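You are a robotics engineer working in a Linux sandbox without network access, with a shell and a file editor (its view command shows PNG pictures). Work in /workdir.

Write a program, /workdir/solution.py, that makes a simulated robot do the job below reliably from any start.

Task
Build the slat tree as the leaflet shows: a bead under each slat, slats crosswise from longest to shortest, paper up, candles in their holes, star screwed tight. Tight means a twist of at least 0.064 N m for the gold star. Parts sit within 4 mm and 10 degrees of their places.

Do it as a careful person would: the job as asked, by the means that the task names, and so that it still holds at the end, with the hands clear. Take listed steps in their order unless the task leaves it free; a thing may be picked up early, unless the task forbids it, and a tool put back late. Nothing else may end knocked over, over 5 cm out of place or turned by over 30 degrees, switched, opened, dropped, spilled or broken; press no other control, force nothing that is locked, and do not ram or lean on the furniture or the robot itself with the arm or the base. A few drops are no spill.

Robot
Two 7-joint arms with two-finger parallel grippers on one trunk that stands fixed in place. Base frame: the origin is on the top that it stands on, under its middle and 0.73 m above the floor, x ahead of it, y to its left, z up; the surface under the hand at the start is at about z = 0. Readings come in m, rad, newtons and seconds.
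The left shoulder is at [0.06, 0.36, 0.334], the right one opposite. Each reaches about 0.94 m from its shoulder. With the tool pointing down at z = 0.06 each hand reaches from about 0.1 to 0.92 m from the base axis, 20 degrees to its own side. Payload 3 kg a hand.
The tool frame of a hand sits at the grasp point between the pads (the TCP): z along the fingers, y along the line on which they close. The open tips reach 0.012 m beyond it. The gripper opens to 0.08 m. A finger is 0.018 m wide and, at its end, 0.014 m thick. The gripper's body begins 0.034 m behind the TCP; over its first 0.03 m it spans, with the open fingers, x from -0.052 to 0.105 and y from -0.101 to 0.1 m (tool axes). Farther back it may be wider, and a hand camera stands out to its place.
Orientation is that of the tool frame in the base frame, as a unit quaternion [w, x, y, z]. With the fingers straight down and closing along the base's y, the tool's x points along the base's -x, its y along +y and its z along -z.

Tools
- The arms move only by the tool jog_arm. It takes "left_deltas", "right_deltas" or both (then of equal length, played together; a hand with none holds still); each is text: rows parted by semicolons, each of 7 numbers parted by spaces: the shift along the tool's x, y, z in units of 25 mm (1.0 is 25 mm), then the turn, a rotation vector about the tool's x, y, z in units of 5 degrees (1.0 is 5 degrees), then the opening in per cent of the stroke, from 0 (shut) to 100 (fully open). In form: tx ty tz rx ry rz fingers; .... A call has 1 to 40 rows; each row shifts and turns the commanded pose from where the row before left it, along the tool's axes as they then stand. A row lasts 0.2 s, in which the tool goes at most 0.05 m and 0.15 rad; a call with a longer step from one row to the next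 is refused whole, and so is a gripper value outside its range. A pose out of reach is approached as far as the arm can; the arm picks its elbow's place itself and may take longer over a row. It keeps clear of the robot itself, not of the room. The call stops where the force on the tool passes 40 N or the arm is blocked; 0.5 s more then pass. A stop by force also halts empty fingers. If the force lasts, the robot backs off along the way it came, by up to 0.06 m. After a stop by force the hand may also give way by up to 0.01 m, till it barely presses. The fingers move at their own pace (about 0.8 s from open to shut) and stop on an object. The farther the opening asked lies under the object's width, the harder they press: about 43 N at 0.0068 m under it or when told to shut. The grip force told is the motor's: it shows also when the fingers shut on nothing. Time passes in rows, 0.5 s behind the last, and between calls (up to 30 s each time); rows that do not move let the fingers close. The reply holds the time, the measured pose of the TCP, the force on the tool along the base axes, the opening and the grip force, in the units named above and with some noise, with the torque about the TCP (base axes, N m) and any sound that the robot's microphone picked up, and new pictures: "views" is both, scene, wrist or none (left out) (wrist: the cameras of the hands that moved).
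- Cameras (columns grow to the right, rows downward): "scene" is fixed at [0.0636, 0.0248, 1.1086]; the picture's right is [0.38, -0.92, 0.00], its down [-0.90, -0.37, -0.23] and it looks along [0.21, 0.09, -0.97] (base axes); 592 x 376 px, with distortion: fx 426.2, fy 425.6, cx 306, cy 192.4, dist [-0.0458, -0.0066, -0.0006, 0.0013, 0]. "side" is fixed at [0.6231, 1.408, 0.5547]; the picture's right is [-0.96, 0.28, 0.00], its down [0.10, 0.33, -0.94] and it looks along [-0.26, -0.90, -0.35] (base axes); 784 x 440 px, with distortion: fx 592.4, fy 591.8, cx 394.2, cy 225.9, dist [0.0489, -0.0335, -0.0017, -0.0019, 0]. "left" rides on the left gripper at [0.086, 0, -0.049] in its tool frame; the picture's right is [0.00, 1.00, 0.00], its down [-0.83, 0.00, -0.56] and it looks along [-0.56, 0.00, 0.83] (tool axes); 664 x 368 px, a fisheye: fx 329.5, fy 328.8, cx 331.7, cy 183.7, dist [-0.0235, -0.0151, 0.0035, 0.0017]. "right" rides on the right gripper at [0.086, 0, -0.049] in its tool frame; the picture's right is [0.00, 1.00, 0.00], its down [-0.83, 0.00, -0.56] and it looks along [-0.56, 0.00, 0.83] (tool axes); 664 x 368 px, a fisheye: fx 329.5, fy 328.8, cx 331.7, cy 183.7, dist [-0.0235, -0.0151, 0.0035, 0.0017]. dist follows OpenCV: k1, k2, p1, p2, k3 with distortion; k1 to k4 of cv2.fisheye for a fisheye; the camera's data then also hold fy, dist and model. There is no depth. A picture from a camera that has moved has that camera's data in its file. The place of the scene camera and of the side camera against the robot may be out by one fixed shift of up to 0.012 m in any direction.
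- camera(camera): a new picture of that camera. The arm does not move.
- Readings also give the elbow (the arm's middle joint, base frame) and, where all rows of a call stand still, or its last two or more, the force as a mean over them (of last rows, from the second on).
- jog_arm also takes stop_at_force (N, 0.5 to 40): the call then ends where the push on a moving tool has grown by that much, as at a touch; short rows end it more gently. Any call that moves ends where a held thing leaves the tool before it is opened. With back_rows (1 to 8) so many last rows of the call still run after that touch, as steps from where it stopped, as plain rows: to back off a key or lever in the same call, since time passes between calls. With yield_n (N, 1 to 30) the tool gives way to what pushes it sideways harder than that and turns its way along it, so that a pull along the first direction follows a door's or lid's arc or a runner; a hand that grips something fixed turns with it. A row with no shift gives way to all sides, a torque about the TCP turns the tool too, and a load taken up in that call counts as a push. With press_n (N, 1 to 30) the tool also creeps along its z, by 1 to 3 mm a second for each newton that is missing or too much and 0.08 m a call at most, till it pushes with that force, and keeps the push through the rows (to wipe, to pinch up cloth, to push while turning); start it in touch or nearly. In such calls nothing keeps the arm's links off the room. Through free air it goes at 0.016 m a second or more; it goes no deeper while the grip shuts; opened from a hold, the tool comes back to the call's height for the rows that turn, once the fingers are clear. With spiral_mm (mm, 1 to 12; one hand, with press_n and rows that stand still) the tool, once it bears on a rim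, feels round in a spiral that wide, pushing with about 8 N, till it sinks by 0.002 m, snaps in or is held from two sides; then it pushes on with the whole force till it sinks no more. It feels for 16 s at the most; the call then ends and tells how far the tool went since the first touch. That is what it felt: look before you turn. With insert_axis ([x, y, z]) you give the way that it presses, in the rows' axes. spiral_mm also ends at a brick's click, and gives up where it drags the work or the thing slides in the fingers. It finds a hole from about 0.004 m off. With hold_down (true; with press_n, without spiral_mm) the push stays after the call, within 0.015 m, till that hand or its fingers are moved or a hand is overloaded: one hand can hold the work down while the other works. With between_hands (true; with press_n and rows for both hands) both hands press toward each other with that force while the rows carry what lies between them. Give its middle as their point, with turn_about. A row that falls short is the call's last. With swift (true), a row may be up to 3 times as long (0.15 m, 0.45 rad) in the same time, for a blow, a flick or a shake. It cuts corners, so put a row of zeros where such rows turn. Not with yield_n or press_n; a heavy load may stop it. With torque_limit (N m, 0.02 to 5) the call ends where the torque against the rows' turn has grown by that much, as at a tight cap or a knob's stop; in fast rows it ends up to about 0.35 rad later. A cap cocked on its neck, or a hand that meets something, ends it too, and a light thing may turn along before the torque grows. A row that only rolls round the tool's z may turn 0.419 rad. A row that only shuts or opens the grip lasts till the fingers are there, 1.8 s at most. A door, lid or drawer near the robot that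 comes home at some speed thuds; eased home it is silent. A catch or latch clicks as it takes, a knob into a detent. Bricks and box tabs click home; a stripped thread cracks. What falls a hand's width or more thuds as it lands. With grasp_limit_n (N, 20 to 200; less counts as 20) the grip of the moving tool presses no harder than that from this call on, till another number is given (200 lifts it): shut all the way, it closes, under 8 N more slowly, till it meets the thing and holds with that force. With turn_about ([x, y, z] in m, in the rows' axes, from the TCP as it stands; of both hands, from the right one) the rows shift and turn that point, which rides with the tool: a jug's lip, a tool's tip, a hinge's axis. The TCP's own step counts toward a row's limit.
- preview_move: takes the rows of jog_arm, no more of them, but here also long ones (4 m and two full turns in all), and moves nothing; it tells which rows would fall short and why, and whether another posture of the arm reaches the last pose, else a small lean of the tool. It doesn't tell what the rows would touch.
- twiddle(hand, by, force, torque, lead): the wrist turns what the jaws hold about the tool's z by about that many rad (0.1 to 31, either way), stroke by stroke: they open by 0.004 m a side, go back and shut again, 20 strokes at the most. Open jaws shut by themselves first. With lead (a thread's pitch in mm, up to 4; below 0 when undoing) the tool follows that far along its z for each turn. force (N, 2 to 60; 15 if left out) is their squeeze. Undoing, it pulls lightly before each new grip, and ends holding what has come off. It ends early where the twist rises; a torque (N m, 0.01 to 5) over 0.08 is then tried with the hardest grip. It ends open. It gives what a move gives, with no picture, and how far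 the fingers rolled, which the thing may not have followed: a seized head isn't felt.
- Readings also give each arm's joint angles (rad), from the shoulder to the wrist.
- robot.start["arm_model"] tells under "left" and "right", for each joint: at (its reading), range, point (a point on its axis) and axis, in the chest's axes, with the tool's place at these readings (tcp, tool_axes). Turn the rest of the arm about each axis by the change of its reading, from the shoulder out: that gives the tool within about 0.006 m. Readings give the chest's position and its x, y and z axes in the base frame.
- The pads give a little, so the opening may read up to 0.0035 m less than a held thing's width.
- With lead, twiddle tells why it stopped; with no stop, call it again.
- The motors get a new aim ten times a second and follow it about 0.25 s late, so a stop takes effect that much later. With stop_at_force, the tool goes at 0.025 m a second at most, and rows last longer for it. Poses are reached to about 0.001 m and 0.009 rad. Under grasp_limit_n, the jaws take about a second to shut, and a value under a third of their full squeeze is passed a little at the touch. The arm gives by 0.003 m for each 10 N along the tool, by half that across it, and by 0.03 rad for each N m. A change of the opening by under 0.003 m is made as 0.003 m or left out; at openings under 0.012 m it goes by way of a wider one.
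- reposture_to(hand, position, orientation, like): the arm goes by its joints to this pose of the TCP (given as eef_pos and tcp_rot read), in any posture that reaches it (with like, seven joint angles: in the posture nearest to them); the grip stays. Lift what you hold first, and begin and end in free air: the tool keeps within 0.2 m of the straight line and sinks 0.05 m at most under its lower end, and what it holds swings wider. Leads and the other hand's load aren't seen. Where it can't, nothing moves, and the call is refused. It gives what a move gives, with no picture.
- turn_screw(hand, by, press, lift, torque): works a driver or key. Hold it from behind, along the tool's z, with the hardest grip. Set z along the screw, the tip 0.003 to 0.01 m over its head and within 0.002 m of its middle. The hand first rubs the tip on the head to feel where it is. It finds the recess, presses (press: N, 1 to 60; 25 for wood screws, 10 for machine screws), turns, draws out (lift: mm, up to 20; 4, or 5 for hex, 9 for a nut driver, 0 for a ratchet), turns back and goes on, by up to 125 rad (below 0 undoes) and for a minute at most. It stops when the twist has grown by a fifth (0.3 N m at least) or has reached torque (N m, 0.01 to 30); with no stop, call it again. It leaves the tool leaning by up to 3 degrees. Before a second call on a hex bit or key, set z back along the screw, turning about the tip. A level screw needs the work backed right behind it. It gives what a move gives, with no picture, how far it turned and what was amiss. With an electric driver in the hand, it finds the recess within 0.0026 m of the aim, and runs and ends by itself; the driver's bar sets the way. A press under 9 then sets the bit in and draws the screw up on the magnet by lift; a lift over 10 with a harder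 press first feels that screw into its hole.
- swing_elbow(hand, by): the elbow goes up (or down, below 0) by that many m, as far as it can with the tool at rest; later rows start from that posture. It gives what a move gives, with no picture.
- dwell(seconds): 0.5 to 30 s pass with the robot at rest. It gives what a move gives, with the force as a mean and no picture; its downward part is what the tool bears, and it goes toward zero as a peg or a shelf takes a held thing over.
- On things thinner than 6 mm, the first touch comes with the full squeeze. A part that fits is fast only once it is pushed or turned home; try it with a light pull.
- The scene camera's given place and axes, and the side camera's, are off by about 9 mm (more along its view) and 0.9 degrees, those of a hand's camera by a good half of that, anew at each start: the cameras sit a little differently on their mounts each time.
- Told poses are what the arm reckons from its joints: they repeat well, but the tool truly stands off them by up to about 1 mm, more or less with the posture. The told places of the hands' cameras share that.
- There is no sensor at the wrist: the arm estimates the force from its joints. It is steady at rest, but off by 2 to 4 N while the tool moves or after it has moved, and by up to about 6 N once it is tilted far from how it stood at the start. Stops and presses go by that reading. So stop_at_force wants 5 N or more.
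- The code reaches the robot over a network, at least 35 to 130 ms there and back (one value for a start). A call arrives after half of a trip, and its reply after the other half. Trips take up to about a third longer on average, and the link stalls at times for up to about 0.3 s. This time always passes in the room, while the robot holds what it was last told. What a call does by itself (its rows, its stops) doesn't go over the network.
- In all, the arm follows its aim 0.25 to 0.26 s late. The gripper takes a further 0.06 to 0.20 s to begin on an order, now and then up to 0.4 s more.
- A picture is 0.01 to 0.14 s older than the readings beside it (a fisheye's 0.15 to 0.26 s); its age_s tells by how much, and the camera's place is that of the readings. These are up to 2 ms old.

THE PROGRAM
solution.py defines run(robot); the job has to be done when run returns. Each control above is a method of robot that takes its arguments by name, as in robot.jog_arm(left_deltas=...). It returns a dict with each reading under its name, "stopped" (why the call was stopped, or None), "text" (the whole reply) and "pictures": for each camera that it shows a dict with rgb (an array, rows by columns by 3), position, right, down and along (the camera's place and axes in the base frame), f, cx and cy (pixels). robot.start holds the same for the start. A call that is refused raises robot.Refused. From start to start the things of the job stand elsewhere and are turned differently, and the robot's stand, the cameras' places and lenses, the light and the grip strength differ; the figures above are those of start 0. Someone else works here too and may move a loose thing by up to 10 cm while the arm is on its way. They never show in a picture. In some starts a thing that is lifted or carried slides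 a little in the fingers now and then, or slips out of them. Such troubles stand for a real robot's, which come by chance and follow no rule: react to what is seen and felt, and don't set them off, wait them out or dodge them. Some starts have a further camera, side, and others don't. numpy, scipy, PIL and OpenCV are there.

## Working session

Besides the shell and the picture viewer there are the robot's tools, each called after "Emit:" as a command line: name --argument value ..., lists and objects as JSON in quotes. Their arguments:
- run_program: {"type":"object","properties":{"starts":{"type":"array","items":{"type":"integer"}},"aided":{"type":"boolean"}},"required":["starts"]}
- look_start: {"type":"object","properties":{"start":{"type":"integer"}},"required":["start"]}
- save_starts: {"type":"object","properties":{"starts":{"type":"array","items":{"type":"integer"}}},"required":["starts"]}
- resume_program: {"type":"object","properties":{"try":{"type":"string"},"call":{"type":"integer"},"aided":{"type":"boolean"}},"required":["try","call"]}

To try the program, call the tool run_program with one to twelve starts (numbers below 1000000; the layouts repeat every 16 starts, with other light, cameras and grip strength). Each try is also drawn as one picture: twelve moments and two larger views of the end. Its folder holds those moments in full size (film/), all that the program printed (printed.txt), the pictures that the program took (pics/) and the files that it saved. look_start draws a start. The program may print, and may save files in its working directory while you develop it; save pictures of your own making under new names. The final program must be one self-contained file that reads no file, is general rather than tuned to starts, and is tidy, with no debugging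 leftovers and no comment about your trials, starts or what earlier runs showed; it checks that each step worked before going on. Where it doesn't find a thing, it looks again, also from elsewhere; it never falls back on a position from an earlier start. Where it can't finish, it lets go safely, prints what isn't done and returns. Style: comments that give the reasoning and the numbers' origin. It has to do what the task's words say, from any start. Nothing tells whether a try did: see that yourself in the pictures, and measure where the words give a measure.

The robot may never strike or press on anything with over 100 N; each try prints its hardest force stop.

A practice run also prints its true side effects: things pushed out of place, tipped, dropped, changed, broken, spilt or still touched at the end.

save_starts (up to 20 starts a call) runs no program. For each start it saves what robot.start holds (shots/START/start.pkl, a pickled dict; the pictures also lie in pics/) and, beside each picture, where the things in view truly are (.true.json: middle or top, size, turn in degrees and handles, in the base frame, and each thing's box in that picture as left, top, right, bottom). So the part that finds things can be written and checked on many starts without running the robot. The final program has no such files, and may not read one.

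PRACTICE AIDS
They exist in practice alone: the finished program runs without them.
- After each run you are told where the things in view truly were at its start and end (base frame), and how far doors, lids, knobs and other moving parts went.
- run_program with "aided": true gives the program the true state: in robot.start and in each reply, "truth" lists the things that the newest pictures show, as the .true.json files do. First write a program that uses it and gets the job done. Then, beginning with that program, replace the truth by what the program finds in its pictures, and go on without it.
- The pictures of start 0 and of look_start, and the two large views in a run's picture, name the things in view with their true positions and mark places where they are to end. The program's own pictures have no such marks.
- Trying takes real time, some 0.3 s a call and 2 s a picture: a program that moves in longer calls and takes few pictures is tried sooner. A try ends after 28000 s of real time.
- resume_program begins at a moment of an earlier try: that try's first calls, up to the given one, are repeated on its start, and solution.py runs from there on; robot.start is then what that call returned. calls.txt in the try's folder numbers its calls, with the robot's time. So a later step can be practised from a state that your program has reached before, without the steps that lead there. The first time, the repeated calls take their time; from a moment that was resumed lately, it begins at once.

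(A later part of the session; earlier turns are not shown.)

View /workdir/tmp/a.png

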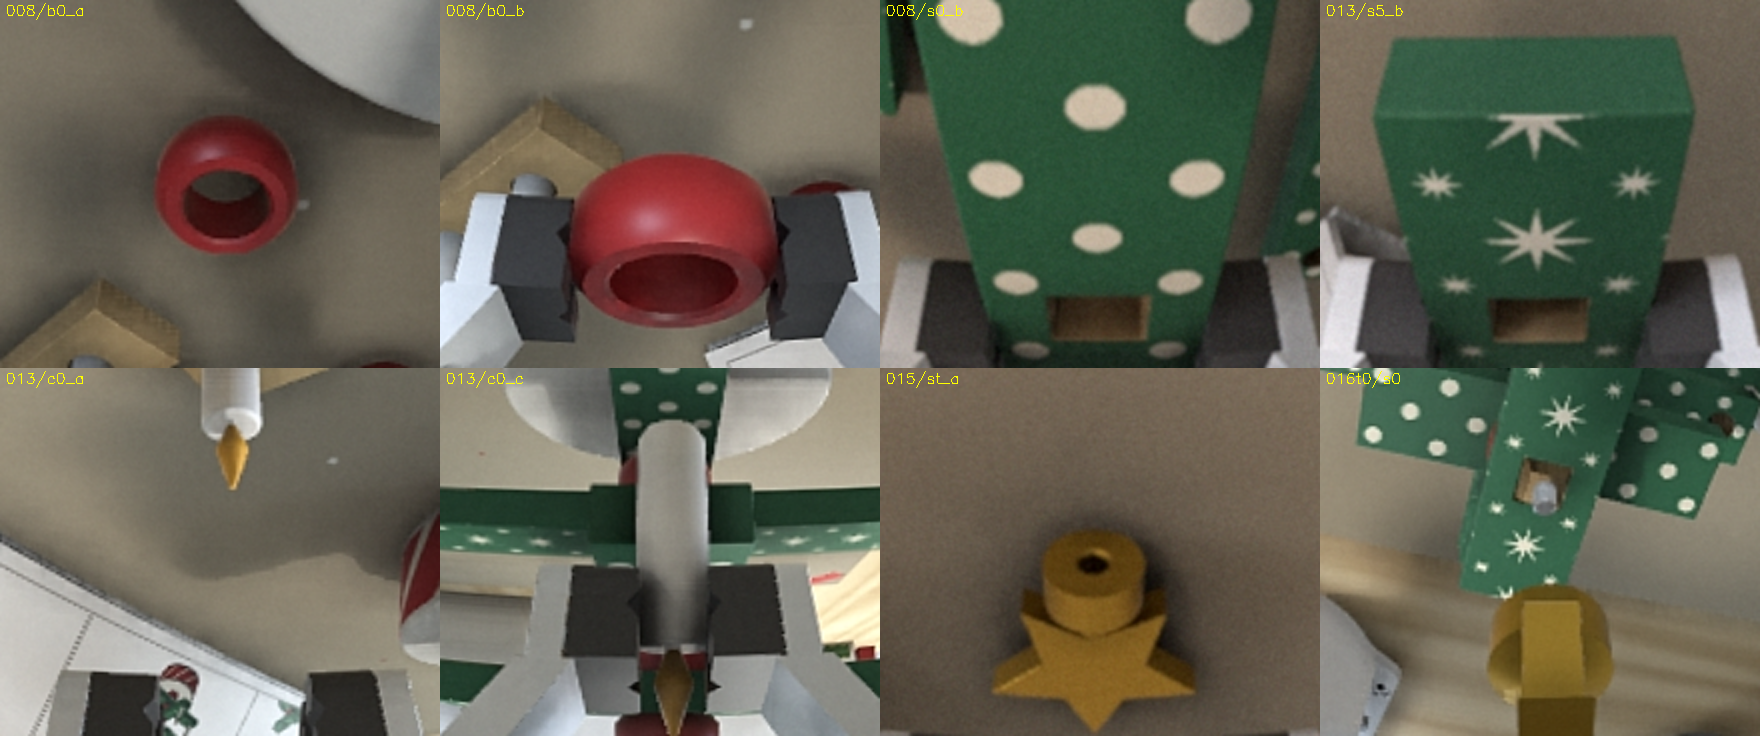

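```bash
cd /workdir && ls -la . src tmp
```

```text
.:
total 76
drwxr-xr-x  8 agent agent  4096 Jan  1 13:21 .
drwxr-xr-x 22 root  root   4096 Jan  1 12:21 ..
drwxr-xr-x  2 agent agent  4096 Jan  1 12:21 pics
drwxr-xr-x 34 agent agent  4096 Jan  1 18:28 runs
drwxr-xr-x 18 agent agent  4096 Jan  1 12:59 shots
-rw-r--r--  1 agent agent 34654 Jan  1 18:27 solution.py
drwxr-xr-x  2 agent agent  4096 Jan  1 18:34 src
drwxr-xr-x  3 agent agent  4096 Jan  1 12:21 start0
drwxr-xr-x  2 agent agent  4096 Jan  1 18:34 tmp

src:
total 68
drwxr-xr-x 2 agent agent  4096 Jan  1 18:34 .
drwxr-xr-x 8 agent agent  4096 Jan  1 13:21 ..
-rw-r--r-- 1 agent agent   250 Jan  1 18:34 00_head.py
-rw-r--r-- 1 agent agent  4857 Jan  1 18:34 10_geometry.py
-rw-r--r-- 1 agent agent  7938 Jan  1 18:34 20_things.py
-rw-r--r-- 1 agent agent 13232 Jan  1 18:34 30_vision.py
-rw-r--r-- 1 agent agent  6581 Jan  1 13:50 40_arm.py
-rw-r--r-- 1 agent agent 13246 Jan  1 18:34 50_motion.py

tmp:
total 17108
drwxr-xr-x 2 agent agent    4096 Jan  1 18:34 .
drwxr-xr-x 8 agent agent    4096 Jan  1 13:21 ..
-rw-r--r-- 1 agent agent 1412722 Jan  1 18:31 a.png
-rw-r--r-- 1 agent agent 4369404 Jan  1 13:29 b.png
-rw-r--r-- 1 agent agent    3262 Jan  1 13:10 ba0.py
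-rw-r--r-- 1 agent agent   11780 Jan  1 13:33 base.py
-rw-r--r-- 1 agent agent     176 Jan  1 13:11 cal0L.npy
-rw-r--r-- 1 agent agent    2597 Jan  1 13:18 cam.py
-rw-r--r-- 1 agent agent    1726 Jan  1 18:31 col.py
-rw-r--r-- 1 agent agent     770 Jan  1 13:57 dbg.py
-rw-r--r-- 1 agent agent     695 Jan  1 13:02 g.py
-rw-r--r-- 1 agent agent    4448 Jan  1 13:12 lib0.py
-rw-r--r-- 1 agent agent 3014875 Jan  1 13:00 m0.png
-rw-r--r-- 1 agent agent 2943094 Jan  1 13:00 m1.png
-rw-r--r-- 1 agent agent 2790609 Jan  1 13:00 m2.png
-rw-r--r-- 1 agent agent 2849955 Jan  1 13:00 m3.png
-rw-r--r-- 1 agent agent     658 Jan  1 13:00 mont.py
-rw-r--r-- 1 agent agent    1848 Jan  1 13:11 rod.py
-rw-r--r-- 1 agent agent    4362 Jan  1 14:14 t0.py
-rw-r--r-- 1 agent agent     749 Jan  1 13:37 t0off.py
-rw-r--r-- 1 agent agent    1158 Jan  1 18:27 t1.py
-rw-r--r-- 1 agent agent     774 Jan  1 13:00 tr.py
-rw-r--r-- 1 agent agent    1567 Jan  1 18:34 v.py
-rw-r--r-- 1 agent agent     808 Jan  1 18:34 v1.py
-rw-r--r-- 1 agent agent   33160 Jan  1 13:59 x.py
```

```bash
cd /workdir && cat src/00_head.py src/10_geometry.py src/20_things.py
```

```text
import collections
import copy
import itertools

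import cv2
import numpy as np
from numpy.linalg import inv, norm
from scipy import ndimage
from scipy.sparse import csgraph
from scipy.spatial.transform import Rotation

UP = np.array([0.0, 0.0, 1.0])


# ---------------------------------------------------------------------------------------------
# Poses (4 x 4, or stacks of them) and solids
# ---------------------------------------------------------------------------------------------

def unit(v):
    v = np.asarray(v, float)
    return v / (np.linalg.norm(v, axis=-1, keepdims=True) + 1e-12)


def pose(position=(0, 0, 0), rotation=np.eye(3)):
    T = np.eye(4)
    T[:3, :3], T[:3, 3] = rotation, position
    return T


def shift(x=0.0, y=0.0, z=0.0):
    return pose((x, y, z))


def turn(axis, degrees):
    """Rotation about "x", "y" or "z"."""
    return pose(rotation=Rotation.from_euler(axis, degrees, degrees=True).as_matrix())


def twist(v):
    """Pose from a shift and a rotation vector."""
    return pose(v[:3], Rotation.from_rotvec(v[3:6]).as_matrix())


def rotvec(R):
    return Rotation.from_matrix(R[..., :3, :3]).as_rotvec()


def carry(T, points):
    return np.asarray(points) @ T[:3, :3].T + T[:3, 3]


def blend(A, B, share):
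    """The pose that lies `share` of the way from A to B."""
    step = Rotation.from_rotvec(share * rotvec(A[:3, :3].T @ B[:3, :3])).as_matrix()
    return pose(A[:3, 3] + share * (B[:3, 3] - A[:3, 3]), A[:3, :3] @ step)


def apart(A, B):
    """Distance (m) and angle (degrees) between two poses."""
    return norm(A[:3, 3] - B[:3, 3]), np.degrees(norm(rotvec(A[:3, :3].T @ B[:3, :3])))


def heading(T):
    """Direction of a pose's x axis about the vertical, in degrees."""
    return np.degrees(np.arctan2(T[1, 0], T[0, 0]))


def angle(a, b):
    return np.degrees(np.arccos(np.clip(unit(a) @ unit(b), -1, 1)))


def wrap(degrees, period=360):
    return (degrees + period / 2) % period - period / 2


def pointing(position, axis):
    """A pose whose z is `axis`, reached from upright by the shortest turn."""
    across = np.cross(UP, axis)
    across = unit(across) if norm(across) > 1e-9 else np.array([1.0, 0, 0])
    return twist(np.r_[position, across * np.radians(angle(UP, axis))])


def block(x, y, z, T=np.eye(4)):
    """A solid is a list of boxes (pose, half sizes). This one spans the ranges x, y and z of T."""
    low, high = np.array([x, y, z], float).T
    return [(T @ pose((low + high) / 2), (high - low) / 2)]


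def drum(radius, z, T=np.eye(4), boxes=4):
    """A cylinder, as the polygon that some crossed boxes make."""
    side = radius * np.tan(np.pi / (2 * boxes))
    return [block((-radius, radius), (-side, side), z, T @ turn("z", 180 * i / boxes))[0] for i in range(boxes)]


def moved(T, solid):
    return [(T @ frame, half) for frame, half in solid]


def stacked(solid):
    return np.array([box[0] for box in solid]), np.array([box[1] for box in solid])


def ball_gaps(centres, radii, solid):
    """Least distance from a solid of each set of balls; centres is (sets, balls, 3)."""
    poses, halves = stacked(solid)
    local = np.einsum("nsmi,mij->nsmj", centres[:, :, None] - poses[:, :3, 3], poses[:, :3, :3], optimize=True)
    return (norm(np.maximum(np.abs(local) - halves, 0), axis=-1) - radii[:, None]).min(axis=(1, 2))


def solid_gaps(poses, body, solid, far=0.04):
    """Least distance (at most `far`) from a solid of `body` at each pose, by separating axes."""
    gaps = np.full(len(poses), far)
    if not solid or not body:
        return gaps
    (own, own_half), (other, other_half) = stacked(body), stacked(solid)
    own = poses[:, None] @ own
    offset = np.einsum("nbmi,mij->nbmj", own[:, :, None, :3, 3] - other[:, :3, 3], other[:, :3, :3], optimize=True)
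    rough = norm(np.maximum(np.abs(offset) - other_half, 0), axis=-1) - norm(own_half, axis=1)[:, None]
    n, b, m = np.nonzero(rough < far)
    if len(n):
        A, B = own[n, b, :3, :3].transpose(0, 2, 1), other[m, :3, :3].transpose(0, 2, 1)
        crossed = np.cross(A[:, :, None], B[:, None]).reshape(-1, 9, 3)
        axes = unit(np.concatenate([A, B, crossed + 1e-9], axis=1))
        spans = [(np.abs(axes @ M.transpose(0, 2, 1)) * half[:, None]).sum(-1)
                 for M, half in ((A, own_half[b]), (B, other_half[m]))]
        between = np.abs((axes * (own[n, b, :3, 3] - other[m, :3, 3])[:, None]).sum(-1))
        np.minimum.at(gaps, n, (between - spans[0] - spans[1]).max(axis=1))
    return gaps


def hidden(eye, points, solid):
    """Which points lie behind (or in) a solid, seen from `eye`."""
    if not solid or not len(points):
        return np.zeros(len(points), bool)
    poses, halves = stacked(solid)
    start = np.einsum("mi,mij->mj", eye - poses[:, :3, 3], poses[:, :3, :3])[:, :, None]
    way = poses[:, :3, :3].transpose(0, 2, 1) @ (points - eye).T + 1e-12
    a, b = (-halves[:, :, None] - start) / way, (halves[:, :, None] - start) / way
    enters, leaves = np.minimum(a, b).max(1), np.maximum(a, b).min(1)
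    return ((enters < leaves) & (enters < 1) & (leaves > 0)).any(axis=0)


# ---------------------------------------------------------------------------------------------
# The things: sizes (measured in the hand cameras' pictures), solids and ways to grip them
# ---------------------------------------------------------------------------------------------

BOARD = 0.009  # height of the work board above the table
SLAT_LENGTHS = (0.23, 0.2, 0.17, 0.14, 0.11, 0.08)
TIP = 0.012  # the finger tips reach this far beyond the TCP


def downward(yaw=0.0, lean=0.0):
    """Fingers down. At yaw 0 the camera is on the robot's side; a lean above 0 raises the camera."""
    return turn("z", yaw) @ turn("y", 180 + lean)


def pinch(point, yaw, lean, depth, across=0.0):
    """The tool pose that has `point` between the pads, `depth` from the tips, `across` toward the camera."""
    return pose(point) @ downward(yaw, lean) @ shift(-across, 0, depth - TIP)


# What shows of a thing is a list of outlines. "solid": the silhouette of the points' convex hull;
# "face" and "hole": a loop with the colour inside or outside it, seen only from the side `facing`.
Outline = collections.namedtuple("Outline", "kind colour points facing", defaults=[UP])


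def rings(*profile, x=0.0, count=24):
    """Circles about z, one for each (radius, height)."""
    around = np.arange(count) * 2 * np.pi / count
    return np.concatenate([np.c_[x + r * np.cos(around), r * np.sin(around), np.full(count, z)] for r, z in profile])


def frames(*profile):
    """Rectangles about z, one for each (half length, half width, height)."""
    return np.array([(a * x, b * y, z) for x, y, z in profile for a, b in ((1, 1), (-1, 1), (-1, -1), (1, -1))])


class Thing:
    """`solid` is for keeping clear, `outlines` for seeing; `level` is the origin's height when it lies flat."""
    name, colour, level = "", "", 0.0
    solid, outlines = [], []

    def __init__(self, T):
        self.pose = T

    def body(self):
        return moved(self.pose, self.solid)

    @property
    def place(self):
        return self.pose[:3, 3]


class Bead(Thing):
    """A barrel about z, with its origin in the middle."""
    name, colour, level = "bead", "red", 0.0075
    width, height, opening = 0.03, 0.015, 0.044
    solid = drum(0.015, (-0.0075, 0.0075))
    outlines = [Outline("solid", "red", rings(*((0.015 - 0.0028 * h * h, 0.0075 * h) for h in np.linspace(-1, 1, 7)))),
                *(Outline("hole", "light", rings((0.00925, 0.0075 * side), count=16), side * UP) for side in (1, -1))]

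    def grasps(self):
        """(cost, tool pose in the thing's frame). On a leaning finger the bead sits toward the low corner."""
        for yaw, lean, depth in itertools.product(range(0, 360, 15), (0, 15, -15, 30, -30, 45), (0.006, 0.0045, 0.003)):
            across = 0.002 if lean == 0 else -0.004 * lean / 45
            yield abs(lean) / 15 + (0.006 - depth) * 400, pinch((0, 0, 0), yaw, lean, depth, across)


class Slat(Thing):
    """Its length along x, the paper toward z, the origin in the middle."""
    colour, level = "green", 0.006
    width, height, opening = 0.03, 0.012, 0.044

    def __init__(self, T, length):
        super().__init__(T)
        self.length = length
        self.name = f"{length * 1000:.0f} mm slat"
        self.solid = block((-length / 2, length / 2), (-0.015, 0.015), (-0.006, 0.006))
        self.sockets = [side * (length / 2 - 0.015) for side in (-1, 1)] if length > 0.15 else []
        self.outlines = [Outline("solid", "green", frames((length / 2, 0.015, -0.006), (length / 2, 0.015, 0.006))),
                         Outline("hole", "green", frames((0.0065, 0.0065, 0.006))),
                         *(Outline("hole", "green", rings((0.0055, 0.006), x=x, count=12)) for x in self.sockets)]

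    def grasps(self):
        """Best near the middle, with the square hole a little toward the camera, where it shows."""
        for side, lean, ahead, room in itertools.product((1, -1), (0, 15, -15, 30, 40), np.arange(-0.097, 0.1, 0.015),
                                                         (0.0015, 0.004)):
            if abs(ahead) < self.length / 2 - 0.01:
                sin, cos = np.sin(np.radians(abs(lean))), np.cos(np.radians(lean))
                depth = (0.006 - room - 0.009 * sin) / cos
                yield (abs(lean) / 15 + abs(ahead - 0.008) * (40 if ahead > 0 else 55) + (room - 0.0015) * 300,
                       pinch((side * ahead, 0, 0), 90 - 90 * side, lean, depth))


class Candle(Thing):
    """Stands along z on its origin."""
    name, colour = "candle", "white"
    width, height, opening = 0.01, 0.049, 0.022
    solid = drum(0.005, (0, 0.049), boxes=2)
    outlines = [Outline("solid", "white", rings((0.004, 0), (0.005, 0.001), (0.005, 0.038), count=16)),
                Outline("solid", "gold", rings((0.001, 0.038), (0.0028, 0.042), (0.0003, 0.049), count=8))]

    def grasps(self):
        """With the camera low the hand leans out of the tree, and sees the candle's foot."""
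        for yaw, lean in itertools.product(range(0, 360, 15), (-22, -14, -30)):
            yield abs(lean + 22) / 10, pinch((0, 0, 0.031), yaw, lean, 0.007)


class Star(Thing):
    """From the hub's underside along z to the top point; the plate's faces look along y."""
    name, colour, level = "star", "gold", 0.0105
    width, opening = 0.021, 0.036
    solid = drum(0.0105, (0, 0.012)) + block((-0.027, 0.027), (-0.004, 0.004), (0.011, 0.062))
    ray = np.array([(x, y, z) for x, z in ((0, -0.004), (0.0075, 0.0103), (0, 0.028), (-0.0075, 0.0103)) for y in (-0.004, 0.004)])
    outlines = [Outline("solid", "gold", points) for points in
                [rings((0.0105, 0), (0.0105, 0.012)), rings((0.004, 0.012), (0.004, 0.025), count=8),
                 *map(carry, (shift(z=0.034) @ turn("y", 72 * i) for i in range(5)), [ray] * 5)]]

    def grasps(self):
        """By the hub, clear of the lower points, with the plate sticking out away from the camera."""
        for side, lean, depth in itertools.product((90, -90), (0, -10, 10, -20), (0.009, 0.007, 0.005)):
            lying = shift(0, 0, 0.0005 - 0.0002 * max(lean, 0)) @ turn("z", 90 + side) @ turn("x", -90)
            yield abs(lean) / 10 + (0.009 - depth) * 300, lying @ pinch((0, 0, 0), -90, lean, depth)


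class Foot(Thing):
    """The foot with its square rod; the origin is on the board."""
    name, colour = "foot", "white"
    radius, top, shoulder, stud = 0.058, 0.036, 0.201, 0.21
    solid = drum(radius, (0, top)) + block((-0.006, 0.006), (-0.006, 0.006), (top, stud))
    outlines = [Outline("face", "white", rings((radius, top), count=64)),
                Outline("solid", "wood", frames((0.006, 0.006, top), (0.006, 0.006, 0.197), (0.0042, 0.0042, shoulder))),
                Outline("solid", "white", rings((0.003, shoulder), (0.003, stud), count=12))]


class Rack(Thing):
    """The candles' rack, along x; the origin is on the board."""
    name, colour = "rack", "wood"
    top = 0.012
    solid = block((-0.126, 0.126), (-0.014, 0.014), (0, top))
    outlines = [Outline("solid", "wood", frames((0.126, 0.014, 0), (0.126, 0.014, top)))]
    sockets = 0.042 * (np.arange(6) - 2.5)


class Leaflet(Thing):
    """The origin is the middle of its lower edge. Board, walls and bin stand fixed around it."""
    name, colour = "leaflet", "white"
    sheet = turn("y", 30)
    solid = (block((-0.002, 0.004), (-0.217, 0.217), (0, 0.302), sheet)
             + block((0.004, 0.06), (-0.217, 0.217), (0, 0.2), sheet))
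    outlines = [Outline("face", "white", carry(sheet @ shift(z=0.151) @ turn("y", -90), frames((0.151, 0.217, 0)))),
                Outline("hole", "wood", frames((0.275, 0.44, 0)) - [0.078, 0, 0])]
    ground = (block((-0.353, 0.197), (-0.44, 0.44), (-0.05, 0)) + block((-0.8, 0.2), (-0.8, 1), (-0.1, -BOARD)))
    room = (block((0.2, 0.4), (-1, 1.2), (-0.1, 1.2)) + block((-1.2, 0.4), (-1, -0.8), (-0.1, 1.2))
            + block((-0.05, 0.2), (0.46, 0.8), (0, 0.15)))
```

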